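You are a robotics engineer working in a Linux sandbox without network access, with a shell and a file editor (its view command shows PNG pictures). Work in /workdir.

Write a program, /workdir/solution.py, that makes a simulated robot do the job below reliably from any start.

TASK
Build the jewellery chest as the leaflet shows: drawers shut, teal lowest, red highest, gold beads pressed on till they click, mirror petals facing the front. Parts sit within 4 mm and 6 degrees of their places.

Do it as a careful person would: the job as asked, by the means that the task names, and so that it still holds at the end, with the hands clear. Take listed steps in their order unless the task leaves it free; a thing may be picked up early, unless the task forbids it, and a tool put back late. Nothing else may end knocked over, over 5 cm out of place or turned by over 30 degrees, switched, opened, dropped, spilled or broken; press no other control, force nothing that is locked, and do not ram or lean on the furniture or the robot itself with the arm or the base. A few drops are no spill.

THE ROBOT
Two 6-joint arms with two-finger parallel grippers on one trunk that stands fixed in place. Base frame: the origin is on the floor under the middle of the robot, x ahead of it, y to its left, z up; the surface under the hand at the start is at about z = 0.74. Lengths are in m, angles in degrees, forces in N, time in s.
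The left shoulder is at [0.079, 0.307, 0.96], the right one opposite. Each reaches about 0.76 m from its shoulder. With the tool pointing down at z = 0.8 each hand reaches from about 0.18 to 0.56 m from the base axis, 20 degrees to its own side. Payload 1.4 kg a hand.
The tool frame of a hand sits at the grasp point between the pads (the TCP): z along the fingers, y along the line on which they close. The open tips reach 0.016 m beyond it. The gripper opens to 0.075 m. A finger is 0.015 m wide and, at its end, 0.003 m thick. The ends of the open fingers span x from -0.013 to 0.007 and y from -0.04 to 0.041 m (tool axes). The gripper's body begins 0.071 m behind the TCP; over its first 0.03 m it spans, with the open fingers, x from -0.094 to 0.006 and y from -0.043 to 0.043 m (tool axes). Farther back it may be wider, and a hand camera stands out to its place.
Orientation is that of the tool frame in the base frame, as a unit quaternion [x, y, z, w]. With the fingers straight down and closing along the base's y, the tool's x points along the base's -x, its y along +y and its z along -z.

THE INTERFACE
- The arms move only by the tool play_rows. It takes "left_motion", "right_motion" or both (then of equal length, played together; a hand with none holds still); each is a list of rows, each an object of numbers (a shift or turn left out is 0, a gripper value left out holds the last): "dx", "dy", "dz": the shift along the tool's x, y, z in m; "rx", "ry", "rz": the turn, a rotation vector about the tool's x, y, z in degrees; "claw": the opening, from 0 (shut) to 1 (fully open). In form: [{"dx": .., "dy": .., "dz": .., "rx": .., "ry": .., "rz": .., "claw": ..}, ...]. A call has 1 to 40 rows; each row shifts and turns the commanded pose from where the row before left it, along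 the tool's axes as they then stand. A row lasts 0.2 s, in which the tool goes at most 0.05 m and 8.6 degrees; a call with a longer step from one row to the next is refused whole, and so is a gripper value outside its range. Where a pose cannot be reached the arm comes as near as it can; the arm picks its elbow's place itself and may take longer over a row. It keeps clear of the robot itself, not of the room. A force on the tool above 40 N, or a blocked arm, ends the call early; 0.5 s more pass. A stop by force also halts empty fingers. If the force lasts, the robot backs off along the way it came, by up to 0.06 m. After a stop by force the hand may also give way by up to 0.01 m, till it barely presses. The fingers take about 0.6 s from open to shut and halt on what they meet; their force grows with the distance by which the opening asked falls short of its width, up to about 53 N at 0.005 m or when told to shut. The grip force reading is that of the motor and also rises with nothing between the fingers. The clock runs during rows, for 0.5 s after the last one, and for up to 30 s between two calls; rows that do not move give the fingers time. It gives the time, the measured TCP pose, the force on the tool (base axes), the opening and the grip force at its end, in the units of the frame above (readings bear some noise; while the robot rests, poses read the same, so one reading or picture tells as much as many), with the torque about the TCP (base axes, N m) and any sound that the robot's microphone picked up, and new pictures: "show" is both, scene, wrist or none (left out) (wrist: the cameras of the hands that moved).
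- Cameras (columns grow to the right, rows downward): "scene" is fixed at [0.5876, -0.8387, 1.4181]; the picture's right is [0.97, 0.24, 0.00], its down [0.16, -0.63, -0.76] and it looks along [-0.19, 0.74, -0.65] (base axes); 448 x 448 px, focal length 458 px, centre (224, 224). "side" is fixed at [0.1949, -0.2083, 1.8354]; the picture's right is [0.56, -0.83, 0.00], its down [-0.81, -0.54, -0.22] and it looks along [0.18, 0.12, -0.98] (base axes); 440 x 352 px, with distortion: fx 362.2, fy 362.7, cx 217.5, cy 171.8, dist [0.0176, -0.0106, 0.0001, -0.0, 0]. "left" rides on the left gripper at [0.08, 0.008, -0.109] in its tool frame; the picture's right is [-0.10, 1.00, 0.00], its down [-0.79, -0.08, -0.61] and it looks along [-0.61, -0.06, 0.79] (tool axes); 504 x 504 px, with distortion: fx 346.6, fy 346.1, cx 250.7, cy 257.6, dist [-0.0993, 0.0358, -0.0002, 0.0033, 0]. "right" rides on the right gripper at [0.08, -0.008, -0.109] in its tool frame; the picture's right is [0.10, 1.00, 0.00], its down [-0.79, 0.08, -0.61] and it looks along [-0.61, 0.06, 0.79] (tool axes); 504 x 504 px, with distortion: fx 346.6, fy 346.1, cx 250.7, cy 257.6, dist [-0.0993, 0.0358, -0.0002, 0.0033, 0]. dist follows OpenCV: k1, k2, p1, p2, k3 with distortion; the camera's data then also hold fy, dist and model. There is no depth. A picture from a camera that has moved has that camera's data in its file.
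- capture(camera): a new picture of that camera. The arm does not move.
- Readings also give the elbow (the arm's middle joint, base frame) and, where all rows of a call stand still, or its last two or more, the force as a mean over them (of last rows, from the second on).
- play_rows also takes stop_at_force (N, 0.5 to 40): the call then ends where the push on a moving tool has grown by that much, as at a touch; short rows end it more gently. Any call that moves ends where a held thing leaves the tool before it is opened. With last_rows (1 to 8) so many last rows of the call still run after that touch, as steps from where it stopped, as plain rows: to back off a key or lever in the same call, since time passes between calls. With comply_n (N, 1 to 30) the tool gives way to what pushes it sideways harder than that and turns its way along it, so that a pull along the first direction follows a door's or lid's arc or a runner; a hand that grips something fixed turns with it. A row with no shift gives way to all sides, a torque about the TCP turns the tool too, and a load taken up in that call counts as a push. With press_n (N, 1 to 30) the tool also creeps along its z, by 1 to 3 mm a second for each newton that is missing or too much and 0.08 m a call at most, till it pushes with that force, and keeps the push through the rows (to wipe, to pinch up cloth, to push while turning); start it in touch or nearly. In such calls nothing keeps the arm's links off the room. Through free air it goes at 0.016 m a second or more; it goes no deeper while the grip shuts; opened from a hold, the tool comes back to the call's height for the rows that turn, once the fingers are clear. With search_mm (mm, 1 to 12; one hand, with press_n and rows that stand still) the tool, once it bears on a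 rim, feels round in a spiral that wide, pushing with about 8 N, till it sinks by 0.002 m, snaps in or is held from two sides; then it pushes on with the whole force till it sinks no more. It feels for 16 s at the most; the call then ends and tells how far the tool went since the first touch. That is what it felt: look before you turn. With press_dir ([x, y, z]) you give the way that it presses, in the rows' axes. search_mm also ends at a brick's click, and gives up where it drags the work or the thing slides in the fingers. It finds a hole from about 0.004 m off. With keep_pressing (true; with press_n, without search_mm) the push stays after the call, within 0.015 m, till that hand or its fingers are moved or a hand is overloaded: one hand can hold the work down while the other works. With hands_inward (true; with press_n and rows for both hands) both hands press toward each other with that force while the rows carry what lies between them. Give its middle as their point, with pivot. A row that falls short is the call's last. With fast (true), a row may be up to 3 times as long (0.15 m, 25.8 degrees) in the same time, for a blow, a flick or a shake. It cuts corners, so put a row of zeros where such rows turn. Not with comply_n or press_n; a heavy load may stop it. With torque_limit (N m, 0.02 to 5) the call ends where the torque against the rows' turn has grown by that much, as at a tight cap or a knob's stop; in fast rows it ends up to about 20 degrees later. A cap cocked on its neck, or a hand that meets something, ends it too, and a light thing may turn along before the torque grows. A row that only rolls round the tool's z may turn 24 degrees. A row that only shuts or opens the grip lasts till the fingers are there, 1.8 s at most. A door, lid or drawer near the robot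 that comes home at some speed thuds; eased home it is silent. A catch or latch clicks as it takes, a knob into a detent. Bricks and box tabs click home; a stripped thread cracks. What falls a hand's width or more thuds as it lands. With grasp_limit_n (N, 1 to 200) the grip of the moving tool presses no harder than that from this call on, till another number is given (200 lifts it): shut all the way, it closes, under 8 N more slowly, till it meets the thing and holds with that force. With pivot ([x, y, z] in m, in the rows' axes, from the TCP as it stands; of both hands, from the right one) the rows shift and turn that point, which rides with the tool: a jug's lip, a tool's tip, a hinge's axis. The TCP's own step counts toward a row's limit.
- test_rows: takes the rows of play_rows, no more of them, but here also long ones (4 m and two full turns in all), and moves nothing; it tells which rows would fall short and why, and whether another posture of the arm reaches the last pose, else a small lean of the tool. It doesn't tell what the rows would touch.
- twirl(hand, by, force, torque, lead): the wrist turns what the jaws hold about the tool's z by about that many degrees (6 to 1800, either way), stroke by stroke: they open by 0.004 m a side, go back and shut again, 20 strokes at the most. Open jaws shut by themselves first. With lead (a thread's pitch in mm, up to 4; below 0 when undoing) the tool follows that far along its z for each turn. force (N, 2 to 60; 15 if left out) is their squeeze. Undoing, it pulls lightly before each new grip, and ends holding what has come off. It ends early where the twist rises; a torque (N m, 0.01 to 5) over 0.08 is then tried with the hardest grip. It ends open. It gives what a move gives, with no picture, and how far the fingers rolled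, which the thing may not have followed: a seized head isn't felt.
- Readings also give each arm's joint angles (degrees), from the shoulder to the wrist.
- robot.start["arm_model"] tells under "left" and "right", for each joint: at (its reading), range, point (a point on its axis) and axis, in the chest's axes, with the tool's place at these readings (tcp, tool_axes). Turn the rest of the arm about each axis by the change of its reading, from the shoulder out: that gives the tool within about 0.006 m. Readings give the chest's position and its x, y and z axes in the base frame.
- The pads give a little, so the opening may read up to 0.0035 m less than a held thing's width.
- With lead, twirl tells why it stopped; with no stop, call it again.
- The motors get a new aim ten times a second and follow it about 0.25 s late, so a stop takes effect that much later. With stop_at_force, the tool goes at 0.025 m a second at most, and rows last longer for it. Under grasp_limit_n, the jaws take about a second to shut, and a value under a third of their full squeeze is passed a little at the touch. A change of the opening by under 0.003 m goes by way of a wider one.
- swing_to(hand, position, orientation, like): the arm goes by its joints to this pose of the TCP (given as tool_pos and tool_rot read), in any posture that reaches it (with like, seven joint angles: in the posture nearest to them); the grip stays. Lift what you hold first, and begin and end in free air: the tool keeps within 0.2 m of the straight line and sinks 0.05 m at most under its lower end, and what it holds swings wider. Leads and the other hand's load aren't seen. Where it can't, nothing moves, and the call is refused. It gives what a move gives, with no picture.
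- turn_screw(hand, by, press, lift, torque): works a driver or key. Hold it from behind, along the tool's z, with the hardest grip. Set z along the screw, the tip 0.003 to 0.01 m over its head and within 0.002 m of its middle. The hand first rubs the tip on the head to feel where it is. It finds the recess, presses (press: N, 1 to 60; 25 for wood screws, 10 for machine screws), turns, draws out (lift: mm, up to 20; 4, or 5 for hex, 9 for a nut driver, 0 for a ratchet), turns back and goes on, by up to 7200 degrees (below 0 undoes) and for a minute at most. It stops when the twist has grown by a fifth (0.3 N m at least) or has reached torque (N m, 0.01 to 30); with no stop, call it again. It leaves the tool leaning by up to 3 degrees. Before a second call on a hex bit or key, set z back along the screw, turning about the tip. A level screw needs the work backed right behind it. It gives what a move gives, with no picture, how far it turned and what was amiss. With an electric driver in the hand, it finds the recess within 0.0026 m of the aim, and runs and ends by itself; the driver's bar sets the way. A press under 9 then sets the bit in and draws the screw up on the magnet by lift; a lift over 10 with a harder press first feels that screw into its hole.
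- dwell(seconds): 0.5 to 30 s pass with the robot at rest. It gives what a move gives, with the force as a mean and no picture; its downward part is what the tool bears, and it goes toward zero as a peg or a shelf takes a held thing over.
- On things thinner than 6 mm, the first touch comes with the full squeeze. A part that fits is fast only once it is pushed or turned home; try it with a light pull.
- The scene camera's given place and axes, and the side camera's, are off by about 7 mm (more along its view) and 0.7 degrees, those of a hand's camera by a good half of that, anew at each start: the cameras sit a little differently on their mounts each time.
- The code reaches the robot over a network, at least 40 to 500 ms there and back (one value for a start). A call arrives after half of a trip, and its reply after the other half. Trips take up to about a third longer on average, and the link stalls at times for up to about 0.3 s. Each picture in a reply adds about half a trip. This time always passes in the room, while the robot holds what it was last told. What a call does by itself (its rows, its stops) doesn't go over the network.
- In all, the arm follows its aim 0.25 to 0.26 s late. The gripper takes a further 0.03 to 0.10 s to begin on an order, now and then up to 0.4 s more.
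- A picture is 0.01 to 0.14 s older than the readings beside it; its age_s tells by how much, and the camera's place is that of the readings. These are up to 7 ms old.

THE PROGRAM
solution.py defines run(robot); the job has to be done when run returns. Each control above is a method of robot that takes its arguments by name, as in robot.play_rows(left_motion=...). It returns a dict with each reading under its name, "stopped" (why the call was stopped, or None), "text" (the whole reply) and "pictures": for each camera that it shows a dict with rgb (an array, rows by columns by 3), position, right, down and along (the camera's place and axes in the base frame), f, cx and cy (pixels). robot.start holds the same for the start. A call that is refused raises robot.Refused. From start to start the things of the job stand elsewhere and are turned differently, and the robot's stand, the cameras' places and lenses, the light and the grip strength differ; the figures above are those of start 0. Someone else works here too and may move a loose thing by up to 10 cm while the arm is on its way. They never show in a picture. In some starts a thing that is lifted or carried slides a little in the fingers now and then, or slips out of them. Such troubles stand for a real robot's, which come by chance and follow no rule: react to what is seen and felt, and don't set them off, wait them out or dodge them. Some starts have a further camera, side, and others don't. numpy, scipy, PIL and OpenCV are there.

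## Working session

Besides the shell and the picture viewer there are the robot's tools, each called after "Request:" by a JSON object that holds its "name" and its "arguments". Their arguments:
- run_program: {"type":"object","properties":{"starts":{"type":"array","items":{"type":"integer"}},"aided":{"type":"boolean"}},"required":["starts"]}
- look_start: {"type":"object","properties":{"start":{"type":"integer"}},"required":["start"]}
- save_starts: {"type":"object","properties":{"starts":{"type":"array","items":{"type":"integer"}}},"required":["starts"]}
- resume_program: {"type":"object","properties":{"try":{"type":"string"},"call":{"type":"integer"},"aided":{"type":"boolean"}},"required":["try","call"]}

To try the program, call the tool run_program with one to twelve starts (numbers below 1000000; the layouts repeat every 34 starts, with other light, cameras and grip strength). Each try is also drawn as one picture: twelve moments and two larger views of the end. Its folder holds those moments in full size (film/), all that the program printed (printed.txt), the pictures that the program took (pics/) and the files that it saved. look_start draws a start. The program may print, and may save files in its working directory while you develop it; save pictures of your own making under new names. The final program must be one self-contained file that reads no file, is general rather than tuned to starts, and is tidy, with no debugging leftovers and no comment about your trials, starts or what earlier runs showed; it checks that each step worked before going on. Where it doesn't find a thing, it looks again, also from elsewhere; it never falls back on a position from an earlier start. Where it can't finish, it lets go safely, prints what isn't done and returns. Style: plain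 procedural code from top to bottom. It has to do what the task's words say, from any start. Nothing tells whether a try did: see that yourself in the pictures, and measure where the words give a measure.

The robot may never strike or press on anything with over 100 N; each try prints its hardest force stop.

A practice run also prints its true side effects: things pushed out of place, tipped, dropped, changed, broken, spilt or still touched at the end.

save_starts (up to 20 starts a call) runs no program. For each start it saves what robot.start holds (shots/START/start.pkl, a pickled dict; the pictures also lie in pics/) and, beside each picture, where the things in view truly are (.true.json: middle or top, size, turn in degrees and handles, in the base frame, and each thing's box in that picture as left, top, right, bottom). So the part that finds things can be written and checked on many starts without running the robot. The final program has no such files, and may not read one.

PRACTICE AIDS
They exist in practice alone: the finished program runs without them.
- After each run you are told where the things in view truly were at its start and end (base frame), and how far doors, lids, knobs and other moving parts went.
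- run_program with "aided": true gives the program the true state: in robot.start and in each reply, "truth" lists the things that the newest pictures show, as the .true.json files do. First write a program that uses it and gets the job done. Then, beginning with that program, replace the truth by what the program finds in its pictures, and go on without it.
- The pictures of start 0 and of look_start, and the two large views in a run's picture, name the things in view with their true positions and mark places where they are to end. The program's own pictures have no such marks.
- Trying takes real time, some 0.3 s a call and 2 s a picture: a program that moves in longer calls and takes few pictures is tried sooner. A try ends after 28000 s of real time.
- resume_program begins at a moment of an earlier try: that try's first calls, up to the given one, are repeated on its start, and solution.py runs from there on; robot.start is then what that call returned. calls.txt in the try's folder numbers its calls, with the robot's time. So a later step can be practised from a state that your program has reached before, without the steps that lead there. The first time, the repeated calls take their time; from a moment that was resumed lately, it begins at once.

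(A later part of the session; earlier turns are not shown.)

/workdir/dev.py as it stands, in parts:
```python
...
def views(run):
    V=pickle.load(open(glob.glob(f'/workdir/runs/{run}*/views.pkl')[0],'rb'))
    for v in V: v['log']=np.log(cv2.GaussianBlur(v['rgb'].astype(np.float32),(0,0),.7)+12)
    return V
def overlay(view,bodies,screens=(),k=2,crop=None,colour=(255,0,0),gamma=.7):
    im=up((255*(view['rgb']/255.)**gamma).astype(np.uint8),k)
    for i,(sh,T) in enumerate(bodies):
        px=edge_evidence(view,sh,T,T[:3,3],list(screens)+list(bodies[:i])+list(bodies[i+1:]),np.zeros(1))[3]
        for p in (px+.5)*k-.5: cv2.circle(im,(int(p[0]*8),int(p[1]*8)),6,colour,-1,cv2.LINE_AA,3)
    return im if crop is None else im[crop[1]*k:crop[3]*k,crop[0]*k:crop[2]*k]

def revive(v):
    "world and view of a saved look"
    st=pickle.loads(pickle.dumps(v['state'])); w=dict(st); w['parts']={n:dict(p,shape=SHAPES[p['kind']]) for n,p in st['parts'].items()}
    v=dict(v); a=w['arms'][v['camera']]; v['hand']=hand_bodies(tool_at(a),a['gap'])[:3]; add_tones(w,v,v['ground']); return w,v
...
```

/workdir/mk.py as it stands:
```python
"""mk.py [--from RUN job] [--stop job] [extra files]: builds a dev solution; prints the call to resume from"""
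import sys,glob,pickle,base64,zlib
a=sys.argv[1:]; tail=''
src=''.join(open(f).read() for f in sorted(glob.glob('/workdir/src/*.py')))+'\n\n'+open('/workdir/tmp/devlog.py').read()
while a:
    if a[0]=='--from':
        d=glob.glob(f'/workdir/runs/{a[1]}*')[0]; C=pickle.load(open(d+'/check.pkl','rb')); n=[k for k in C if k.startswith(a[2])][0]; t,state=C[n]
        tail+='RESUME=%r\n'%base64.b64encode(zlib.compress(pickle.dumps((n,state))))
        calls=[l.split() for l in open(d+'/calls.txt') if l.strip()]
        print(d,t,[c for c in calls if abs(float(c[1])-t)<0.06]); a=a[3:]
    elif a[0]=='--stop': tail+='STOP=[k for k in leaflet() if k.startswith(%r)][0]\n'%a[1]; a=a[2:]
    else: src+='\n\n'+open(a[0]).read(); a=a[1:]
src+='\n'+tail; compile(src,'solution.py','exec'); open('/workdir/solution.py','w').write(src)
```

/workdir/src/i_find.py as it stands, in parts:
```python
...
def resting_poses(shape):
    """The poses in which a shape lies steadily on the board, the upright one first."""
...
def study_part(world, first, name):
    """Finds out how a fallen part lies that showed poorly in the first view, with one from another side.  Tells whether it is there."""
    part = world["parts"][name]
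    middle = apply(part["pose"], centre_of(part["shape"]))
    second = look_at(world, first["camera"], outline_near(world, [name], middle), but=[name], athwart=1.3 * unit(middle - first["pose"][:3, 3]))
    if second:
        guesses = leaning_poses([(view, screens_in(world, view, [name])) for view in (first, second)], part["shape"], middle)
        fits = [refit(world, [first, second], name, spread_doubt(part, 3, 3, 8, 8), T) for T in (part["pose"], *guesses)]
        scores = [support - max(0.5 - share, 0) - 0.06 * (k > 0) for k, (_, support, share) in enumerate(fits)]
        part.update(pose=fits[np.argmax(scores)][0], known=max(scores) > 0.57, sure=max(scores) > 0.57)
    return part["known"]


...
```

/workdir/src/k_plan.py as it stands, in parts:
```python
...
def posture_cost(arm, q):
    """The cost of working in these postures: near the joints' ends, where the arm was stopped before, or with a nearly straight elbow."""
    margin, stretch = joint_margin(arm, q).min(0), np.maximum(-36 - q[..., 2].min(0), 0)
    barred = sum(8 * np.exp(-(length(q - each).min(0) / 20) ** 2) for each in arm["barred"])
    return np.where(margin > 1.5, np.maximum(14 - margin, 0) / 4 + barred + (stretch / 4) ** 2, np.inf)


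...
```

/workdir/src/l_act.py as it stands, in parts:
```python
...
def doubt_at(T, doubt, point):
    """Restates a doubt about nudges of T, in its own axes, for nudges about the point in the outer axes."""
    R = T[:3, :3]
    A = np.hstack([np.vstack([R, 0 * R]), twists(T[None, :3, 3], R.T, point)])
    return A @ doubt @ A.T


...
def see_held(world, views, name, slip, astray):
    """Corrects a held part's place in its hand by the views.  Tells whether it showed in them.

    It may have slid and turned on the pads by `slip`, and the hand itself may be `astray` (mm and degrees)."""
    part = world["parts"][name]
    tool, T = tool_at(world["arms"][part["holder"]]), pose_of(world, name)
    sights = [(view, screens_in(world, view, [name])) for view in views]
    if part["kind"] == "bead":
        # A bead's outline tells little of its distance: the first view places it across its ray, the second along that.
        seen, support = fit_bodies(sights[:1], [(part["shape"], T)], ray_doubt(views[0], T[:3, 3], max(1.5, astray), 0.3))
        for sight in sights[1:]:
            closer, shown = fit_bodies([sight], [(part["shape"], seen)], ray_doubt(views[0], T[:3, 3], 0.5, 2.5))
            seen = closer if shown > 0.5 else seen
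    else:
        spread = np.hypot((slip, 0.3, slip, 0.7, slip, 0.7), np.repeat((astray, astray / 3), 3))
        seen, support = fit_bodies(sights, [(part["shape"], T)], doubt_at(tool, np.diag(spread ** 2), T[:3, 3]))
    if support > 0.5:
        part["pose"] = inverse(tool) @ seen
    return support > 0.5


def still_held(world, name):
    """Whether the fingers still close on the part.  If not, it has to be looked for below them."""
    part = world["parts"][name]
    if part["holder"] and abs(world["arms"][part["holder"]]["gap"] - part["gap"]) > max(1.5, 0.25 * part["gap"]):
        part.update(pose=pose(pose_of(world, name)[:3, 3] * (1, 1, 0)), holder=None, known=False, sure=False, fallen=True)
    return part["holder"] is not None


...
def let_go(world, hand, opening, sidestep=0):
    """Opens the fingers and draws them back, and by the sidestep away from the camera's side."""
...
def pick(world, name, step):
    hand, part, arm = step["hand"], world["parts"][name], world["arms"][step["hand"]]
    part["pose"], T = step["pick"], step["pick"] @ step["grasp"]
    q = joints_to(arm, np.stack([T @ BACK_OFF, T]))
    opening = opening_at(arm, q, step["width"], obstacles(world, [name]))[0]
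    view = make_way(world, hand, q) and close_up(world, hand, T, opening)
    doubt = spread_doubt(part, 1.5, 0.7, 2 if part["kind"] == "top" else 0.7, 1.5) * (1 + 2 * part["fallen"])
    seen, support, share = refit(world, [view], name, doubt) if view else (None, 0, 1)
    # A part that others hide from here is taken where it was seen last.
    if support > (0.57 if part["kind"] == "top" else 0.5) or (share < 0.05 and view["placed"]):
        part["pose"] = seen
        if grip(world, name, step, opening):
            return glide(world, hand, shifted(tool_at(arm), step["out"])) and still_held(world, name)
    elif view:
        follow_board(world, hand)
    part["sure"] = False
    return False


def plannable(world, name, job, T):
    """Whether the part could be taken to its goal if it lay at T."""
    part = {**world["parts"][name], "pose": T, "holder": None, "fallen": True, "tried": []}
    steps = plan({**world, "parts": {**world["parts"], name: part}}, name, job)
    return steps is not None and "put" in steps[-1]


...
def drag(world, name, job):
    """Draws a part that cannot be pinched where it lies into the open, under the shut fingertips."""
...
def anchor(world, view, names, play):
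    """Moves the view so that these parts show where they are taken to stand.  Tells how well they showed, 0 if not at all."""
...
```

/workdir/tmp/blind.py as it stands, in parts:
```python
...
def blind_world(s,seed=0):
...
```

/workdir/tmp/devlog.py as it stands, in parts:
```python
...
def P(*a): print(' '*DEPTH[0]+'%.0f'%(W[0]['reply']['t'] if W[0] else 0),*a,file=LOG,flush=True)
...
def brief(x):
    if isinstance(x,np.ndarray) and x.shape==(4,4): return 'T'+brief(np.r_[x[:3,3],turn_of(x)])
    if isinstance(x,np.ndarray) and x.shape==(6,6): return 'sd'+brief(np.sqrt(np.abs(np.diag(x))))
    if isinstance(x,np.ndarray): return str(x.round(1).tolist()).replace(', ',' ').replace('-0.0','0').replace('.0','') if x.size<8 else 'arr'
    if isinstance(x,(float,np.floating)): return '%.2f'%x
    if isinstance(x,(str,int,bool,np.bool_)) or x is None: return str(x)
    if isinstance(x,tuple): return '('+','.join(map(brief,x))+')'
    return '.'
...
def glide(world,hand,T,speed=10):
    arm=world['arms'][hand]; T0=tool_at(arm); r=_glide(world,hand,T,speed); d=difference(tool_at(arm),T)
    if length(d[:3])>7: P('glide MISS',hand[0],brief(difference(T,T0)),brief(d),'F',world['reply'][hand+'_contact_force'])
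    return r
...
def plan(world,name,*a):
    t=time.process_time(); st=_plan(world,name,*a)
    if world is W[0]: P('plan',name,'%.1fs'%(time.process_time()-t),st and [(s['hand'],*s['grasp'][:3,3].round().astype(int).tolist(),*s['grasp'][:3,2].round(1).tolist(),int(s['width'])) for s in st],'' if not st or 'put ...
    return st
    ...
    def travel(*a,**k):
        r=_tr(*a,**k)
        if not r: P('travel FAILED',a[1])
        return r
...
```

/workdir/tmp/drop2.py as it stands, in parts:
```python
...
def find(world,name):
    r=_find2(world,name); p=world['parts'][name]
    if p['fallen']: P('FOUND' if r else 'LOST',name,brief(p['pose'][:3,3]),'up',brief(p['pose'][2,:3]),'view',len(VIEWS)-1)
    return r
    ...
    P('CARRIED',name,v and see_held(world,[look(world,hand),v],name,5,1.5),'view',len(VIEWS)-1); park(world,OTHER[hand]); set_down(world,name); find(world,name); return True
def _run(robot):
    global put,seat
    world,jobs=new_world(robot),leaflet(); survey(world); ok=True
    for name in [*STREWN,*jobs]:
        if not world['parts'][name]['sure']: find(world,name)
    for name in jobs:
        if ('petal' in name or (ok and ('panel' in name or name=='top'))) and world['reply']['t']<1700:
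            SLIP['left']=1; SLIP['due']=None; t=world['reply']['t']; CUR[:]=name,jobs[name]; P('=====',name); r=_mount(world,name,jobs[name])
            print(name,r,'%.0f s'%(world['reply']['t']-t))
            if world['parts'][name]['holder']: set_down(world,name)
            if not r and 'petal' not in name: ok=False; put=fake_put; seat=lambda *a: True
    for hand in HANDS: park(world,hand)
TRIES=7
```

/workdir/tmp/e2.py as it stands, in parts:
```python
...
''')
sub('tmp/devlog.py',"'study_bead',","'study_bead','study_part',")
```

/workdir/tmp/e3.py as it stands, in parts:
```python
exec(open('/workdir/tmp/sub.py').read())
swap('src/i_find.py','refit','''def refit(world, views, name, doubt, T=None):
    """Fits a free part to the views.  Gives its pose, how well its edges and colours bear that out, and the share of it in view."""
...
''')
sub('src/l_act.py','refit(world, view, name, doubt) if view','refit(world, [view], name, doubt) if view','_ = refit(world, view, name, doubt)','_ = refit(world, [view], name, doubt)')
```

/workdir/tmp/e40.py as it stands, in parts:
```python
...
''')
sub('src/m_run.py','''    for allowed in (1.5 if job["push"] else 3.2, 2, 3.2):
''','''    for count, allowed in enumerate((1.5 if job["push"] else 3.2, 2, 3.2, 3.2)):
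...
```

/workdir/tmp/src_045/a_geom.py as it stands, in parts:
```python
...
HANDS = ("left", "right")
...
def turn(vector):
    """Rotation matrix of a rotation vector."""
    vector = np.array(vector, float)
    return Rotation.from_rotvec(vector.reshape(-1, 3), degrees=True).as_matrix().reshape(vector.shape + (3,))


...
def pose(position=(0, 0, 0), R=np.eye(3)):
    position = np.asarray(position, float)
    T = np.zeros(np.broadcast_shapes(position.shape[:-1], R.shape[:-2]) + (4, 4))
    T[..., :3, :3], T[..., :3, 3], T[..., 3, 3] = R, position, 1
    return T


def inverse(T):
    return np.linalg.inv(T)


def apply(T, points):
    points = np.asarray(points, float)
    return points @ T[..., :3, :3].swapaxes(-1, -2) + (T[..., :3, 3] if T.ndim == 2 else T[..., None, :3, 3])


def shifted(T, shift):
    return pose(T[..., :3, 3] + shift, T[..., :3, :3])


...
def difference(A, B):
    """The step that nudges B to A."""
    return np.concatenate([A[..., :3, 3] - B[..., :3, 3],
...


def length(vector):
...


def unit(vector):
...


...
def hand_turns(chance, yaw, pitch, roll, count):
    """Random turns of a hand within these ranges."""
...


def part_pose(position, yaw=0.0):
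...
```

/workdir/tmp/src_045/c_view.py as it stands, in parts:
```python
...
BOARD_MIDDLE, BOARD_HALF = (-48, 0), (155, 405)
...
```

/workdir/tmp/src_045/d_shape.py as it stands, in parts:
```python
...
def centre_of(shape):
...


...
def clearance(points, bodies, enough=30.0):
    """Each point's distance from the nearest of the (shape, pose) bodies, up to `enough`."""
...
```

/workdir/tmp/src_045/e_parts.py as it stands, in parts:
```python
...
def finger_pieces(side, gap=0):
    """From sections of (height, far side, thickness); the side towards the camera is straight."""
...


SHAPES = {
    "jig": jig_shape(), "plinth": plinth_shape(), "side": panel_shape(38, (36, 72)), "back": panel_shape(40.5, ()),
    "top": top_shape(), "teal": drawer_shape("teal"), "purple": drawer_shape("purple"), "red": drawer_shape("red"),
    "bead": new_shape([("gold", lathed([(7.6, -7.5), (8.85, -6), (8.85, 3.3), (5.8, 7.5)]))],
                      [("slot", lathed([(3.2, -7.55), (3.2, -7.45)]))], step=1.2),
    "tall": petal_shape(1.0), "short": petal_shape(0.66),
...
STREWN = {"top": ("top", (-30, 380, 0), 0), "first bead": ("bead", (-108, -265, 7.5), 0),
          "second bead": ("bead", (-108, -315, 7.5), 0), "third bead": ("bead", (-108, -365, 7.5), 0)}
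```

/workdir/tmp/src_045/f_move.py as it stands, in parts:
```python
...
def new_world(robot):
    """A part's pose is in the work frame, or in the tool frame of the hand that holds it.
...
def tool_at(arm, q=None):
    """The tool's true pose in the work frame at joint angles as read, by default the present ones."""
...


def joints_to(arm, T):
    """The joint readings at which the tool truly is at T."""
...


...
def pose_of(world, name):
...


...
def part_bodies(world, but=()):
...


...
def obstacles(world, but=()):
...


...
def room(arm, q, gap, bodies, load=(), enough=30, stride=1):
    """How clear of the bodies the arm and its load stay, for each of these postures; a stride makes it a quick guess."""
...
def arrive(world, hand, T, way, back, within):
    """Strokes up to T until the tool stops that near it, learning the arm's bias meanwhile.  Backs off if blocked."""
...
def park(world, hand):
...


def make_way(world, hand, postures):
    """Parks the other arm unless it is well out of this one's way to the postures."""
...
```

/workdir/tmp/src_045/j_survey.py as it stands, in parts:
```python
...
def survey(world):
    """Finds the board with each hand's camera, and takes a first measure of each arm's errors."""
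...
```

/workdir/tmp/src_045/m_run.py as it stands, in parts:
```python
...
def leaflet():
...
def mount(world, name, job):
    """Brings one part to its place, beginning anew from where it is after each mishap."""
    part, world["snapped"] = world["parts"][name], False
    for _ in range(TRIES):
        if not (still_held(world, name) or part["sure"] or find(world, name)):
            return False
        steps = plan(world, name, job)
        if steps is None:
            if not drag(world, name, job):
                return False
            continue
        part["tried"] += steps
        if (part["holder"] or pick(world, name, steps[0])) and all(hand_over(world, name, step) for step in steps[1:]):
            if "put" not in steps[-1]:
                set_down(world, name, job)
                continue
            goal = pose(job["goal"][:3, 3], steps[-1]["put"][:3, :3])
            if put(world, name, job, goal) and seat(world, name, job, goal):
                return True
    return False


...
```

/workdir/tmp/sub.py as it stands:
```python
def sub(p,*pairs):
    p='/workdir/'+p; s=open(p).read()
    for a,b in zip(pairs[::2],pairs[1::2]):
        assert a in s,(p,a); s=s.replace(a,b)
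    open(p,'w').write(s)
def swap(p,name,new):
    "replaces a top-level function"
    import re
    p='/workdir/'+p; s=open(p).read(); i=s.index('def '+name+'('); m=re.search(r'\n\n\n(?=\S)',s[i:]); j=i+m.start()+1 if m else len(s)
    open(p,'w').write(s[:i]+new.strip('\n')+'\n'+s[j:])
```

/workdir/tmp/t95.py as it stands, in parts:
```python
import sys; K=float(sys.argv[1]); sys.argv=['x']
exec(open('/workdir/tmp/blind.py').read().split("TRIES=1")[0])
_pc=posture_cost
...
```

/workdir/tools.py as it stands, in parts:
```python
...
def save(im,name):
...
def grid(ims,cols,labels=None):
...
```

```bash
cd /workdir && cat > tmp/e4.py <<'EOF'
exec(open('/workdir/tmp/sub.py').read())
sub('src/l_act.py','''            return glide(world, hand, shifted(tool_at(arm), step["out"])) and still_held(world, name)
''','''            clear = shifted(tool_at(arm), step["out"])
            lifted = glide(world, hand, clear)
            if not still_held(world, name) or length((clear - tool_at(arm))[:3, 3]) < 20:
                return lifted and part["holder"] is not None
            # A part that sticks in its rack would drag the board along.
            let_go(world, hand, opening)
''',
'''        seen, support = fit_bodies(sights, [(part["shape"], T)], doubt_at(tool, np.diag(spread ** 2), T[:3, 3]))
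''','''        seen, support = fit_bodies(sights, [(part["shape"], T)], doubt_at(tool, np.diag(spread ** 2), T[:3, 3]))
        if support < 0.6 and len(views) > 1:
            # It may have slid and turned much farther.
            starts, spread[[0, 2, 4]] = tool @ pose(R=turn(np.arange(-45, 46, 15)[:, None] * Y)) @ part["pose"], (14, 14, 8)
            fits = [fit_bodies(sights, [(part["shape"], T)], doubt_at(tool, np.diag(spread ** 2), T[:3, 3])) for T in starts]
            seen, support = max([(seen, support)] + [(T, shown - 0.15) for T, shown in fits], key=lambda fit: fit[1])
''')
sub('src/i_find.py','known=max(scores) > 0.57, sure=max(scores) > 0.57','known=max(scores) > 0.66, sure=max(scores) > 0.66')
EOF
python tmp/e4.py; cat > tmp/t99.py <<'EOF'
exec(open('/workdir/dev.py').read())
import time
ims=[]; name='first side panel'
_f=fit_bodies
def fit_bodies(*a):
    r=_f(*a); S.append(r[1]); return r
for run,pairs in (('046_start342',((11,12),(13,14),(15,16))),('046_start347',((11,12),(13,14),(17,18)))):
    V=views(run)
    for a,b in pairs:
        w,v2=revive(V[b]); _,v1=revive(V[a]); job=leaflet()[name]; S=[]
        for v in (v1,v2): anchor(w,v,job['on'],job['play'])
        S=[]; P0=w['parts'][name]['pose']; t=time.time(); r=see_held(w,[v1,v2],name,5,.7)
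        print(run,a,r,np.array(S),difference(w['parts'][name]['pose']@inverse(P0),np.eye(4)).round(0),'%.1f s'%(time.time()-t))
        ims.append(overlay(v2,[(SHAPES['side'],pose_of(w,name))],[],1,(100,0,400,300)))
save(grid(ims,3),'b1.png')
EOF
python tmp/t99.py
```

```text
046_start342 11 True [0.5  0.3  0.72 0.83 0.82 0.55 0.48 0.25] [22. -0. 16. -0. -1. -0.] 3.6 s
046_start342 13 False [0.28 0.29 0.29 0.28 0.25 0.48 0.38 0.36] [ 0. -0.  0. -0.  0. -0.] 3.3 s
046_start342 15 False [0.29 0.3  0.32 0.28 0.3  0.35 0.44 0.44] [ 0. -0.  0. -0.  0. -0.] 3.1 s
046_start347 11 True [0.36 0.36 0.32 0.41 0.85 0.88 0.84 0.31] [-13.   0.  43.  -0.  17.  -0.] 3.1 s
046_start347 13 True [0.32 0.36 0.3  0.47 0.8  0.79 0.49 0.29] [-14.   0.  43.  -0.  17.  -0.] 3.6 s
046_start347 17 True [0.34 0.34 0.31 0.34 0.84 0.82 0.76 0.82] [-13.  -0.  42.  -0.  16.  -0.] 3.3 s
```

View /workdir/tmp/b1.png

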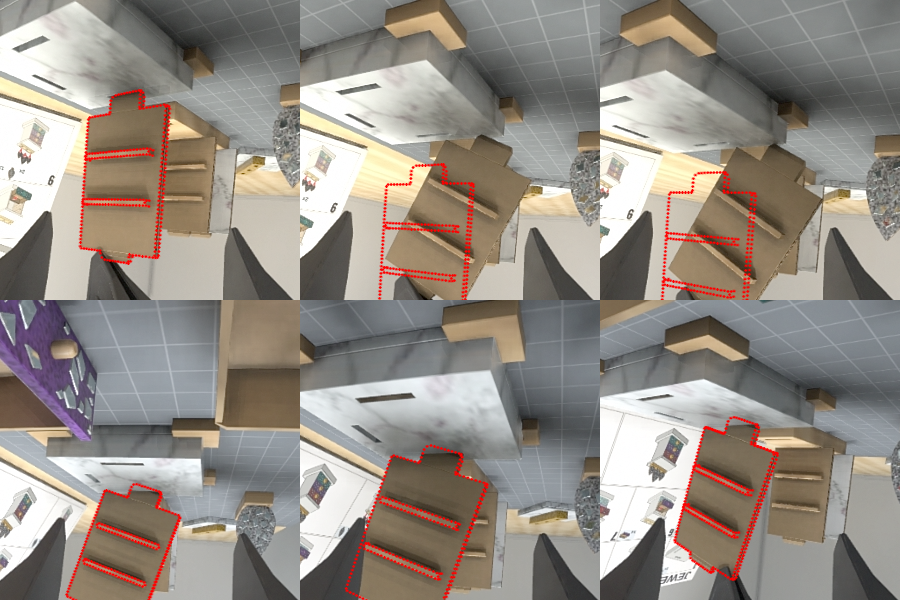

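```bash
cd /workdir && python - <<'EOF'
exec(open('/workdir/tmp/sub.py').read())
sub('src/l_act.py','''            fits = [fit_bodies(sights, [(part["shape"], T)], doubt_at(tool, np.diag(spread ** 2), T[:3, 3])) for T in starts]
            seen, support = max([(seen, support)] + [(T, shown - 0.15) for T, shown in fits], key=lambda fit: fit[1])
''','''            fits = [fit_bodies(sights, [(part["shape"], each)], doubt_at(tool, np.diag(spread ** 2), each[:3, 3])) for each in starts]
            seen, support = max([(seen, support)] + [(each, shown - 0.15) for each, shown in fits], key=lambda fit: fit[1])
''')
EOF
cat > tmp/t100.py <<'EOF'
import sys; K=int(sys.argv[1]); sys.argv=['x']
exec(open('/workdir/tmp/blind.py').read().split("TRIES=1")[0])
R=np.random.default_rng(K); cache={}; J=leaflet(); t0=time.time()
for s in (0,1,7,22,10,2,18,26)[K::2]*3:
    w,org=blind_world(s,1); w.update(cache)
    for h in HANDS: park(w,h)
    name=R.choice([n for n in J if 'petal' in n])
    for n in list(J)[:list(J).index(name)]: w['parts'][n].update(pose=J[n]['goal'],known=True,sure=True)
    p=w['parts'][name]; out=[]
    while len(out)<3:
        T=part_pose((R.uniform(-200,0),R.uniform(-60,280),0),R.uniform(0,360))@[T for T in resting_poses(p['shape']) if abs(T[2,1])>.9][R.integers(2)]
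        if clearance(apply(T,p['shape']['skin']),part_bodies(w,[name])).min()<0.5: continue
        p.update(pose=T,fallen=True); st=plan(w,name,J[name]); out.append('(%4.0f %4.0f c%2.0f) %s'%(*apply(T,centre_of(p['shape']))[:2],clearance(apply(T,p['shape']['skin']),part_bodies(w,[name]),60).min(),'NONE' if st is None else len(st) if 'put' in st[-1] else 'lay'))
    print(s,name[:6],*out,flush=True); cache={k:v for k,v in w.items() if 'grasps' in k}
    if time.time()-t0>100: break
EOF
(OMP_NUM_THREADS=1 python tmp/t100.py 0 > tmp/o0.txt 2>&1 &) ; OMP_NUM_THREADS=1 python tmp/t100.py 1 > tmp/o1.txt 2>&1; while pgrep -f t100.py >/dev/null; do sleep 2; done; cat tmp/o0.txt tmp/o1.txt
```

```text
0 tall p (-146  -46 c60) 2 ( -37  250 c12) 2 (-199  232 c49) 2
7 tall p (-165  233 c15) 2 (-115  -50 c22) 2 ( -66  160 c 3) 2
10 second ( -56  119 c15) 4 ( -22  258 c 4) 4 ( -86   49 c 4) NONE
18 second (-183  223 c26) 2 (-152  238 c 7) 1 (-170   93 c17) 2
0 tall p (-190   78 c35) 2 (-182  137 c13) 2 (-160  260 c 4) 2
7 second ( -74  255 c 7) NONE ( -48  109 c12) NONE ( -22  220 c10) 4
10 first  ( -40  254 c13) 4 ( -92   91 c10) 2 ( -54  149 c29) 4
18 tall p (-197  198 c46) 2 (-155  -18 c50) 2 (-142   80 c16) 2
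0 tall p (-184  162 c17) 2 ( -59  261 c10) 4 (-188   69 c37) 2
7 first  (-131  278 c 1) NONE (-163  239 c 8) 2 ( -18  131 c 4) NONE
10 first  ( -80  267 c 3) NONE (-187  187 c41) 4 ( -25  101 c 6) NONE
18 first  (-186  235 c35) 2 (-167  169 c12) 4 (-181  137 c26) 4
1 second (-138   84 c22) 4 ( -92   52 c 1) NONE (-109  -14 c29) NONE
22 tall p ( -92   34 c 4) NONE ( -45  148 c20) 2 (-192  120 c40) 2
2 first  ( -72  230 c 7) 1 ( -32  113 c16) NONE (-162  -32 c60) 4
26 tall p ( -25  100 c 5) NONE (-144   13 c48) 3 (-158  223 c 7) 2
1 tall p (-167   68 c32) 2 (-148   83 c16) 2 (-185   28 c60) 2
22 tall p (-174   68 c24) 2 (-178    9 c60) 2 (-137   46 c40) 2
2 tall p ( -45  209 c 9) 2 (-185  106 c19) 2 ( -46  119 c17) 3
26 tall p (-120   40 c22) 4 ( -75  176 c 1) NONE (-138   74 c11) 2
1 first  (-124   70 c25) 2 (-197  108 c53) 2 ( -50   91 c 6) NONE
22 second (-197   43 c60) 2 (-195   92 c43) 2 (-174   16 c60) 2
2 first  ( -42  146 c20) 2 ( -54  145 c16) 4 (-150  -34 c60) 4
26 second ( -45  120 c27) NONE (-193    4 c60) 2 (-168  264 c15) 4
```

```bash
cd /workdir && for f in $(grep -l "> drag" runs/0[34]*/log.txt | grep -v 046); do echo $f; grep -E "FOUND|LOST|drag|glide MISS" $f | grep -B1 -A3 "> drag" | cut -c1-130 | head -24; done; sed -n 1,40p tmp/blind.py | cut -c1-220
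```

```text
runs/038_start0/log.txt
468 FOUND first side panel [98.6 -68.7 9.5] up [0 1 0] view 47
468 > drag first side panel
468 < drag False 
514 FOUND second side panel [-43.6 242.2 5.1] up [0.1 -1 0.1] view 49
514 > drag second side panel
564 FOUND second side panel [-39.5 268.8 2.5] up [0 -1 0] view 50
runs/038_start2/log.txt
234 FOUND second bead [-115.8 -23.8 8.9] up [-1 0 0] view 21
234 > drag second bead
323 FOUND second bead [-114.6 -26 8.9] up [-1 0 0] view 24
323 > drag second bead
416 FOUND second bead [-195.3 -1.1 8.8] up [-1 0 0] view 27
507 FOUND second bead [-79.2 -359.9 8.8] up [-1 0 0] view 33
606 FOUND third bead [-63.9 -13.7 7.5] up [0 0 -1] view 38
runs/044_start288/log.txt
429 > drag back panel
429 < drag False 
runs/044_start293/log.txt
1497 > drag tall petal
"blind kinematic run: python blind.py start... [-v] [-f job]"
exec(open('/workdir/dev.py').read())
import time
FRICTION[:]=0
args=sys.argv[1:]; VERB='-v' in args
FROM=args[args.index('-f')+1] if '-f' in args else None
PATH=[]; ROWS=[0]; EXPECT=[0]; NOTES=[]; LOOKS=[0]
def play(world,hand,aims,claw=None,**o):
    a=world['arms'][hand]
    for n in held_by(world,hand) if len(aims)>7 and world.get('real') else []: PATH.append((n,apply(tool_at(a,np.array(aims)-a['bias'])@world['parts'][n]['pose'],[centre_of(world['parts'][n]['shape'])])[:,0]))
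    a['aim']=np.array(aims[-1]); a['q']=a['aim']-a['bias']; ROWS[0]+=len(aims)+3
    if claw is not None: a['gap']=max(claw,EXPECT[0]) if claw==0 else claw
    return True
def resync(w,h): pass
def look(world,hand): LOOKS[0]+=1; return {'placed':True,'camera':hand,'hand':[],'pose':true_camera(world['arms'][hand],world['arms'][hand]['q'])[0]}
def refit(world,view,name,doubt,T=None,**k): return (world['parts'][name]['pose'] if T is None else T),0.9,1.0
def sight_peg(*a): pass
take_picture=look
def pose_on_board(*a): return None
def see_held(*a,**k): return np.True_
def anchor(*a): return np.bool_(np.random.rand()<0.7)
def thrust(*a): return 0
def shove(world,hand,way,distance,most=10):
    a=world['arms'][hand]; held=held_by(world,hand)
    d=min(distance,(JOB['goal']-pose_of(world,held[0]))[:3,3]@way) if held else distance-3
    world['snapped']|=bool(held) and JOB['snaps']
    play(world,hand,[joints_to(a,shifted(tool_at(a),d*way))+a['bias']]); return d
_grip=grip
def grip(world,name,step,opening):
    EXPECT[0]=step['width']-.5
    try: return _grip(world,name,step,opening)
    finally: EXPECT[0]=0
CPU={}
def wrap(n,bad=lambda r:r is None or r is False):
    f=globals()[n]
    def g(*a,**k):
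        t=time.process_time(); r=f(*a,**k); CPU[n]=CPU.get(n,0)+time.process_time()-t
        if n!='set_down' and bad(r) and a[0].get('real') and (n!='plan' or 'fall' not in sys.argv[0]): NOTES.append(n+' FAILED')
        if n=='drag' and r: NOTES.append('DRAG')
        if n=='plan' and r and a[0].get('real'): NOTES.append(' '.join('%s%s'%(s['hand'][0],s['grasp'][:3,3].round().astype(int).tolist()) for s in r).replace(', ',' ')+' %.0fs'%(time.process_time()-t))
```

```bash
cd /workdir && cat > tmp/e5.py <<'EOF'
exec(open('/workdir/tmp/sub.py').read())
swap('src/l_act.py','drag','''def sweeping_pose(world, name, shift, gap):
    """A hand, and its pose on the board behind a part, from which its fingertips can push the part along by the shift."""
    part, way = world["parts"][name], unit(shift)
    centre, rear = apply(part["pose"], centre_of(part["shape"])), (apply(part["pose"], part["shape"]["corners"]) @ way).min()
    tips, bodies = np.vstack([finger_pieces(side, gap)[0] for side in (-1, 1)]), obstacles(world, [name])
    T = pose(centre, hand_turns(world["chance"], (-130, 130), (-20, 50), (-5, 5), 400)) @ pose(-16 * Z)
    T = shifted(T, np.outer(rear - 5 - (apply(T, tips) @ way).max(1), way) - np.outer(apply(T, tips)[..., 2].min(1), Z))
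    path = shifted(T, np.array([30 * Z, 4 * Z, 4 * Z + shift / 3, 4 * Z + shift / 1.5, 4 * Z + shift, 30 * Z + shift])[:, None])
    # The fingers push best side by side, and without overhanging the part.
    guessed = 4 * np.abs(T[:, :3, 1] @ way) - (2 * T[:, :3, 2] + T[:, :3, 0]) @ way
    guessed[clearance(apply(path, tips), bodies, 8).min((0, 2)) < 3] = np.inf
    for hand, arm in world["arms"].items():
        q = joints_to(arm, path)
        cost = guessed + posture_cost(arm, q)
        for i in [i for i in np.argsort(cost)[:15] if cost[i] < 8]:
            if min(room(arm, q[:2, i], gap, obstacles(world)).min(), room(arm, q[2:, i], gap, bodies).min()) > 3:
                return hand, T[i]
    return None


def sweep(world, name, job):
    """Pushes a part that cannot be pinched where it lies along the board, into the open.  Tells whether there was a way to."""
    part, choices = world["parts"][name], []
    shape, shifts = part["shape"], world["chance"].uniform(-130, 130, (500, 3)) * (1, 1, 0)
    moved = apply(part["pose"], shape["skin"][::5]) + np.linspace(0, 1, 8)[:, None, None, None] * shifts[:, None]
    spare, gap = clearance(moved, part_bodies(world, [name]), 70).min(-1), length(shape["high"] - shape["low"]) / 5
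    free = (spare > np.minimum(spare[0], 3) - 2).all(0) & (np.abs(moved[-1, ..., :2] - BOARD_MIDDLE) < BOARD_HALF).all((1, 2))
    for shift in shifts[free][np.argsort(-spare[-1, free])]:
        found = len(choices) < 6 and sweeping_pose(world, name, shift, gap)
        if found:
            choices.append((*found, shift))
            if plannable(world, name, job, shifted(part["pose"], shift)):
                choices.reverse()
                break
    for hand, T, shift in choices:
        arm = world["arms"][hand]
        q = joints_to(arm, np.stack([shifted(T, 30 * Z), T, shifted(T, shift)]))
        if make_way(world, hand, q) and travel(world, hand, q[0], gap):
            arrive(world, hand, shifted(T, 12 * Z), -Z, 8, 2)
            bias, arm["bias"] = arm["bias"], arm["bias"] + joints_to(arm, shifted(T, -5 * Z)) - q[1]
            done = glide(world, hand, T) and glide(world, hand, shifted(T, shift), 6)
            arm["bias"] = bias
            glide(world, hand, shifted(tool_at(arm), 35 * Z - 10 * unit(shift)))
            part.update(pose=shifted(part["pose"], shift * done), sure=False, fallen=True)
            return True
    return False
''')
sub('src/m_run.py','not drag(','not sweep(')
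sub('tmp/devlog.py',"'drag'","'sweep'")
EOF
python tmp/e5.py; sed -i "s/'drag'/'sweep'/g" tmp/blind.py; grep -n "def obstacles" -A4 src/*.py; python - <<'EOF'
s=open('/workdir/tmp/t100.py').read()
s=s.replace("if clearance(apply(T,p['shape']['skin']),part_bodies(w,[name])).min()<0.5: continue","if not 0.5<clearance(apply(T,p['shape']['skin']),part_bodies(w,[name])).min()<10: continue")
s=s.replace("    print(s,name[:6]","""        if st is None:
            t=time.time(); r=sweep(w,name,J[name]); 
            for h in HANDS: park(w,h)
            st=r and plan(w,name,J[name]); out[-1]+=' -> %s %s %s %.0fs'%(r,(p['pose']-T)[:2,3].round(),st and len(st),time.time()-t)
    print(s,name[:6]""").replace("'petal' in n]","'petal' in n or (K and 'panel' in n)]").replace("name[:6]","name[:11]").replace("[R.integers(2)]","[-R.integers(2)]")
open('/workdir/tmp/t101.py','w').write(s)
EOF
(OMP_NUM_THREADS=1 python tmp/t101.py 0 > tmp/o0.txt 2>&1 &) ; OMP_NUM_THREADS=1 python tmp/t101.py 1 > tmp/o1.txt 2>&1; while pgrep -f t101.py >/dev/null; do sleep 2; done; cat tmp/o0.txt tmp/o1.txt
```

```text
src/f_move.py:65:def obstacles(world, but=()):
src/f_move.py-66-    return [(TABLE, np.eye(4)), (TRUNK, pose(between_arms(world)))] + part_bodies(world, but)
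src/f_move.py-67-
src/f_move.py-68-
src/f_move.py-69-def hand_bodies(T, gap):
Traceback (most recent call last):
  File "/workdir/tmp/t101.py", line 15, in <module>
    t=time.time(); r=sweep(w,name,J[name]);
                     ~~~~~^^^^^^^^^^^^^^^^
  File "<string>", line 37, in g
  File "/workdir/src/l_act.py", line 189, in sweep
    found = len(choices) < 6 and sweeping_pose(world, name, shift, gap)
                                 ~~~~~~~~~~~~~^^^^^^^^^^^^^^^^^^^^^^^^^
  File "/workdir/src/l_act.py", line 165, in sweeping_pose
    tips, bodies = np.vstack([finger_pieces(side, gap)[0] for side in (-1, 1)]), obstacles(world, [name])
                   ~~~~~~~~~^^^^^^^^^^^^^^^^^^^^^^^^^^^^^^^^^^^^^^^^^^^^^^^^^^^
ValueError: setting an array element with a sequence. The requested array has an inhomogeneous shape after 1 dimensions. The detected shape was (2,) + inhomogeneous part.
1 back panel (-196  221 c 8) NONE -> False [0. 0.] False 1s (-174   71 c 6) 2 (-116  -32 c 3) 3
22 first side  (-159   60 c 7) 2 (-121  -13 c 2) 2 (-137   27 c 5) 2
Traceback (most recent call last):
  File "/workdir/tmp/t101.py", line 15, in <module>
    t=time.time(); r=sweep(w,name,J[name]);
                     ~~~~~^^^^^^^^^^^^^^^^
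  File "<string>", line 37, in g
  File "/workdir/src/l_act.py", line 189, in sweep
    found = len(choices) < 6 and sweeping_pose(world, name, shift, gap)
                                 ~~~~~~~~~~~~~^^^^^^^^^^^^^^^^^^^^^^^^^
  File "/workdir/src/l_act.py", line 165, in sweeping_pose
    tips, bodies = np.vstack([finger_pieces(side, gap)[0] for side in (-1, 1)]), obstacles(world, [name])
                   ~~~~~~~~~^^^^^^^^^^^^^^^^^^^^^^^^^^^^^^^^^^^^^^^^^^^^^^^^^^^
ValueError: setting an array element with a sequence. The requested array has an inhomogeneous shape after 1 dimensions. The detected shape was (2,) + inhomogeneous part.
```

```bash
cd /workdir && python - <<'EOF'
exec(open('/workdir/tmp/sub.py').read())
sub('src/l_act.py','finger_pieces(side, gap)[0] for','finger_pieces(side, gap)[0][1] for',
'(np.abs(moved[-1, ..., :2] - BOARD_MIDDLE) < BOARD_HALF).all((1, 2))','(np.abs(moved[-1, ..., :2].mean(1) - BOARD_MIDDLE) + 30 < BOARD_HALF).all(1)')
EOF
(OMP_NUM_THREADS=1 python tmp/t101.py 0 > tmp/o0.txt 2>&1 &) ; OMP_NUM_THREADS=1 python tmp/t101.py 1 > tmp/o1.txt 2>&1; while pgrep -f t101.py >/dev/null; do sleep 2; done; cat tmp/o0.txt tmp/o1.txt | cut -c1-220
```

```text
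0 tall petal (-140   84 c 7) 2 ( -66  160 c 3) NONE -> True [ 17. 120.] 3 5s (-100   85 c 7) NONE -> True [ -65. -110.] 2 4s
7 tall petal ( -10   96 c 6) NONE -> True [ 3. -1.] None 18s ( -59  261 c10) 2 ( -66  266 c 8) 2
10 tall petal (-163  267 c 5) 2 (-128   82 c 4) 2 (-105   86 c 3) 2
18 second shor ( -21  138 c 8) NONE -> True [-41.  84.] 4 23s ( -82  -17 c 3) NONE -> True [ -79. -125.] 2 7s ( -23  208 c10) 2
0 tall petal ( -57  246 c 5) 4 (-162  272 c 6) 2 (-110   74 c 4) 2
7 tall petal ( -71  187 c 2) NONE -> True [ 16. 124.] 2 6s ( -35  171 c 3) 2 ( -94   17 c 1) NONE -> True [ -61. -125.] 2 7s
1 back panel (-196  221 c 8) NONE -> False [0. 0.] False 1s (-174   71 c 6) 2 (-116  -32 c 3) 3
22 first side  (-159   60 c 7) 2 (-121  -13 c 2) 2 (-137   27 c 5) 2
2 back panel (-182  224 c 7) 2 (-174  118 c 3) 2 (-156   59 c 3) NONE -> True [-11. -74.] 2 6s
26 back panel (-193  202 c 9) 2 (-132  -47 c 1) 2 (-199  114 c 6) 2
1 second shor ( -29  233 c10) 2 ( -84  280 c 2) 2 (-155  221 c 5) 2
22 second side (-168   63 c 9) 3 (-174   66 c 4) NONE -> True [  7. -76.] 2 3s (-173   80 c10) 3
2 back panel (-197  157 c 1) NONE -> False [0. 0.] False 1s ( -50  206 c 1) 2 (-122   44 c 9) 2
26 tall petal (-111   85 c10) 2 ( -53  267 c10) 2 ( -26  160 c 6) NONE -> True [-23.  81.] 2 4s
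1 tall petal (-101   49 c 4) NONE -> True [ -68. -129.] 2 6s (-155   99 c 6) 2 ( -63  234 c 2) 2
22 tall petal (-161  274 c 8) 3 (-126   77 c 7) 2 ( -84  -31 c 1) NONE -> True [-33.  85.] 2 19s
2 first short (-141  100 c 8) NONE -> True [ -6. -63.] 2 6s ( -97  279 c 1) NONE -> True [-72.  69.] 4 11s ( -79  239 c 4) NONE -> True [ -7. 102.] 2 9s
```

```bash
cd /workdir && python - <<'EOF'
exec(open('/workdir/tmp/sub.py').read())
sub('src/l_act.py','''    free = (spare > np.minimum(spare[0], 3) - 2).all(0) & (np.abs(moved[-1, ..., :2].mean(1) - BOARD_MIDDLE) + 30 < BOARD_HALF).all(1)
''','''    beyond = np.maximum(np.abs(moved[..., :2].mean(2) - BOARD_MIDDLE) + 30 - BOARD_HALF, 0).max(-1)
    free = (spare > np.minimum(spare[0], 3) - 2).all(0) & (beyond[-1] <= beyond[0]) & (length(shifts) > 20)
''')
open('/workdir/tmp/sweep1.py','w').write('''
def _run(robot):
    global plannable
    world,jobs=new_world(robot),leaflet(); survey(world); plannable=lambda *a: True
    for name in [*STREWN,*jobs]:
        if not world['parts'][name]['sure']: find(world,name)
    for name,off in (('tall petal',(40,-10,0)),('first side panel',(-70,-30,0)),('first bead',None)):
        p=world['parts'][name]; CUR[:]=name,jobs[name]; P('=====',name); c=lambda:apply(p['pose'],centre_of(p['shape']))
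        if off:
            st=plan(world,name,jobs[name]); h=st[0]['hand']; a=world['arms'][h]
            if not pick(world,name,st[0]): continue
            glide(world,h,shifted(tool_at(a),off)); let_go(world,h,40); p.update(pose=pose(p['pose'][:3,3]*(1,1,0)),known=False,sure=False,fallen=True)
            if not find(world,name): print(name,'lost'); continue
        c0=c(); r=sweep(world,name,jobs[name]); c1=c(); f=find(world,name)
        print(name,r,f,'at',brief(c0),'meant',brief(c1-c0),'got',brief(c()-c0))
    for hand in HANDS: park(world,hand)
''')
EOF
python mk.py tmp/sweep1.py; python tmp/lint.py | grep undefined
```

```text
undefined RESUME in run
```

Request:
{"name": "run_program", "arguments": {"starts": [341,347,350,357]}}

```text
start 341: the program ran to its end; ended at 440 s after 147 calls; force stops 2, the hardest at 40 N; side effects: none; picture: runs/047_start341/film.png
truly, at the start (base frame, m): chest side panel middle [0.48, 0.031, 0.816], turned 0.0 degrees; chest side panel middle [0.48, 0.089, 0.816], turned 0.0 degrees; chest back panel middle [0.48, 0.151, 0.816], turned 0.0 degrees; marble chest top middle [0.372, 0.259, 0.759], turned -20.0 degrees; teal chest drawer middle [0.353, -0.265, 0.765], turned -90.0 degrees; purple chest drawer middle [0.483, -0.265, 0.765], turned -90.0 degrees; red chest drawer middle [0.483, -0.395, 0.765], turned -90.0 degrees; tall crest petal middle [0.341, 0.034, 0.791], turned 0.0 degrees; short crest petal middle [0.34, 0.092, 0.779], turned 0.0 degrees; short crest petal middle [0.34, 0.15, 0.779], turned 0.0 degrees; gold drawer bead middle [0.345, -0.365, 0.755], turned -90.0 degrees; gold drawer bead middle [0.345, -0.415, 0.755], turned -90.0 degrees; gold drawer bead middle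 [0.345, -0.465, 0.755], turned -90.0 degrees; grey project board middle [0.405, -0.1, 0.753], turned -90.0 degrees; marble chest plinth middle [0.453, -0.1, 0.759], turned -90.0 degrees
truly, at the end (base frame, m): chest side panel middle [0.405, -0.067, 0.776], turned 2.0 degrees; chest side panel middle [0.48, 0.089, 0.816], turned 0.0 degrees; chest back panel middle [0.48, 0.151, 0.816], turned 0.0 degrees; marble chest top middle [0.372, 0.259, 0.759], turned -20.0 degrees; teal chest drawer middle [0.353, -0.265, 0.765], turned -90.0 degrees; purple chest drawer middle [0.483, -0.265, 0.765], turned -90.0 degrees; red chest drawer middle [0.483, -0.395, 0.765], turned -90.0 degrees; tall crest petal middle [0.251, -0.413, 0.752], turned -98.0 degrees; short crest petal middle [0.34, 0.092, 0.779], turned 0.0 degrees; short crest petal middle [0.34, 0.15, 0.779], turned 0.0 degrees; gold drawer bead middle [0.345, -0.365, 0.755], turned -90.0 degrees; gold drawer bead middle [0.345, -0.415, 0.755], turned -90.0 degrees; gold drawer bead middle [0.358, -0.458, 0.755], turned -77.0 degrees
tall petal True True at [-201.1 -272.8 4.5] meant [0 0 0] got [0.3 -41.2 0]
first side panel lost
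first bead True True at [-107.8 -366.9 6.3] meant [0 0 0] got [12.4 7.5 0.6]

start 347: the program ran to its end; ended at 328 s after 101 calls; force stops 0; side effects: none; picture: runs/047_start347/film.png
truly, at the start (base frame, m): chest side panel middle [0.53, 0.081, 0.816], turned 0.0 degrees; chest side panel middle [0.53, 0.139, 0.816], turned 0.0 degrees; chest back panel middle [0.53, 0.201, 0.816], turned 0.0 degrees; marble chest top middle [0.431, 0.351, 0.759], turned -119.0 degrees; teal chest drawer middle [0.403, -0.215, 0.765], turned -90.0 degrees; purple chest drawer middle [0.533, -0.215, 0.765], turned -90.0 degrees; red chest drawer middle [0.533, -0.345, 0.765], turned -90.0 degrees; tall crest petal middle [0.391, 0.084, 0.791], turned 0.0 degrees; short crest petal middle [0.39, 0.142, 0.779], turned 0.0 degrees; short crest petal middle [0.39, 0.2, 0.779], turned 0.0 degrees; gold drawer bead middle [0.407, -0.305, 0.755], turned -28.0 degrees; gold drawer bead middle [0.395, -0.365, 0.755], turned -90.0 degrees; gold drawer bead middle [0.395, -0.415, 0.755], turned -90.0 degrees; grey project board middle [0.455, -0.05, 0.753], turned -90.0 degrees; marble chest plinth middle [0.503, -0.05, 0.759], turned -90.0 degrees
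truly, at the end (base frame, m): chest side panel middle [0.452, 0.049, 0.76], turned -14.0 degrees; chest side panel middle [0.53, 0.139, 0.816], turned 0.0 degrees; chest back panel middle [0.53, 0.201, 0.816], turned 0.0 degrees; marble chest top middle [0.431, 0.351, 0.759], turned -119.0 degrees; teal chest drawer middle [0.403, -0.215, 0.765], turned -90.0 degrees; purple chest drawer middle [0.533, -0.215, 0.765], turned -90.0 degrees; red chest drawer middle [0.533, -0.345, 0.765], turned -90.0 degrees; tall crest petal middle [0.368, -0.023, 0.752], turned 10.0 degrees; short crest petal middle [0.39, 0.142, 0.779], turned 0.0 degrees; short crest petal middle [0.39, 0.2, 0.779], turned 0.0 degrees; gold drawer bead middle [0.407, -0.305, 0.755], turned -28.0 degrees; gold drawer bead middle [0.395, -0.365, 0.755], turned -90.0 degrees; gold drawer bead middle [0.355, -0.421, 0.755], turned -92.0 degrees
tall petal True True at [-87.8 86.2 2.8] meant [-82.6 -76.1 0] got [-47 -56.1 0]
first side panel True True at [-64.2 52.1 22.5] meant [14.2 62.1 0] got [12.9 44.7 -6.6]
first bead True True at [-108 -366.3 7] meant [-58.9 -8.1 0] got [-40.4 -5.3 -0.2]

start 350: the program ran to its end; ended at 347 s after 101 calls; force stops 0; side effects: none; picture: runs/047_start350/film.png
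truly, at the start (base frame, m): chest side panel middle [0.58, 0.131, 0.816], turned 0.0 degrees; chest side panel middle [0.58, 0.189, 0.816], turned 0.0 degrees; chest back panel middle [0.58, 0.251, 0.816], turned 0.0 degrees; marble chest top middle [0.545, 0.364, 0.759], turned -104.0 degrees; teal chest drawer middle [0.453, -0.165, 0.765], turned -90.0 degrees; purple chest drawer middle [0.583, -0.165, 0.765], turned -90.0 degrees; red chest drawer middle [0.583, -0.295, 0.765], turned -90.0 degrees; tall crest petal middle [0.441, 0.134, 0.791], turned 0.0 degrees; short crest petal middle [0.44, 0.192, 0.779], turned 0.0 degrees; short crest petal middle [0.44, 0.25, 0.779], turned 0.0 degrees; gold drawer bead middle [0.445, -0.265, 0.755], turned -90.0 degrees; gold drawer bead middle [0.455, -0.309, 0.755], turned -70.0 degrees; gold drawer bead middle [0.445, -0.365, 0.755], turned -90.0 degrees; grey project board middle [0.505, 0.0, 0.753], turned -90.0 degrees; marble chest plinth middle [0.553, 0.0, 0.759], turned -90.0 degrees
truly, at the end (base frame, m): chest side panel middle [0.509, 0.051, 0.771], turned 3.0 degrees; chest side panel middle [0.58, 0.189, 0.816], turned 0.0 degrees; chest back panel middle [0.58, 0.251, 0.816], turned 0.0 degrees; marble chest top middle [0.545, 0.364, 0.759], turned -104.0 degrees; teal chest drawer middle [0.453, -0.165, 0.765], turned -90.0 degrees; purple chest drawer middle [0.583, -0.165, 0.765], turned -90.0 degrees; red chest drawer middle [0.583, -0.295, 0.765], turned -90.0 degrees; tall crest petal middle [0.398, 0.019, 0.752], turned -17.0 degrees; short crest petal middle [0.44, 0.192, 0.779], turned 0.0 degrees; short crest petal middle [0.44, 0.25, 0.779], turned 0.0 degrees; gold drawer bead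 middle [0.402, -0.282, 0.755], turned -72.0 degrees; gold drawer bead middle [0.455, -0.309, 0.755], turned -70.0 degrees; gold drawer bead middle [0.445, -0.365, 0.755], turned -90.0 degrees
tall petal True True at [-87.5 82.9 2.8] meant [-80.8 -86.8 0] got [-66.9 -61.1 0]
first side panel True True at [-44.2 50.1 26.6] meant [14.4 14.8 0] got [-0.3 -0.1 0.1]
first bead True True at [-107.5 -265.5 6.4] meant [-62.8 -22.5 0] got [-44.2 -17.5 0.5]

start 357: the program ran to its end; ended at 297 s after 100 calls; force stops 0; side effects: none; picture: runs/047_start357/film.png
truly, at the start (base frame, m): chest side panel middle [0.53, 0.131, 0.816], turned 0.0 degrees; chest side panel middle [0.53, 0.189, 0.816], turned 0.0 degrees; chest back panel middle [0.53, 0.251, 0.816], turned 0.0 degrees; marble chest top middle [0.361, 0.359, 0.759], turned -53.0 degrees; teal chest drawer middle [0.403, -0.165, 0.765], turned -90.0 degrees; purple chest drawer middle [0.533, -0.165, 0.765], turned -90.0 degrees; red chest drawer middle [0.533, -0.295, 0.765], turned -90.0 degrees; tall crest petal middle [0.391, 0.134, 0.791], turned 0.0 degrees; short crest petal middle [0.39, 0.192, 0.779], turned 0.0 degrees; short crest petal middle [0.39, 0.25, 0.779], turned 0.0 degrees; gold drawer bead middle [0.41, -0.267, 0.755], turned 120.0 degrees; gold drawer bead middle [0.395, -0.315, 0.755], turned -90.0 degrees; gold drawer bead middle [0.395, -0.365, 0.755], turned -90.0 degrees; grey project board middle [0.455, 0.0, 0.753], turned -90.0 degrees; marble chest plinth middle [0.503, 0.0, 0.759], turned -90.0 degrees
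truly, at the end (base frame, m): chest side panel middle [0.459, 0.069, 0.769], turned -6.0 degrees; chest side panel middle [0.53, 0.189, 0.816], turned 0.0 degrees; chest back panel middle [0.53, 0.251, 0.816], turned 0.0 degrees; marble chest top middle [0.361, 0.359, 0.759], turned -53.0 degrees; teal chest drawer middle [0.403, -0.165, 0.765], turned -90.0 degrees; purple chest drawer middle [0.533, -0.165, 0.765], turned -90.0 degrees; red chest drawer middle [0.533, -0.295, 0.765], turned -90.0 degrees; tall crest petal middle [0.377, 0.024, 0.752], turned 15.0 degrees; short crest petal middle [0.39, 0.192, 0.779], turned 0.0 degrees; short crest petal middle [0.39, 0.25, 0.779], turned 0.0 degrees; gold drawer bead middle [0.363, -0.274, 0.755], turned 127.0 degrees; gold drawer bead middle [0.395, -0.315, 0.755], turned -90.0 degrees; gold drawer bead middle [0.395, -0.365, 0.755], turned -90.0 degrees
tall petal True True at [-79.7 89.2 2.8] meant [-76.6 -85.9 0] got [-46.4 -63.6 0]
first side panel True True at [-51.9 52.8 25.9] meant [10.2 30.8 0] got [7 15.2 -1.1]
first bead True True at [-92.5 -267.6 6.5] meant [-69.4 -9.5 0] got [-47.7 -7 0.3]
```

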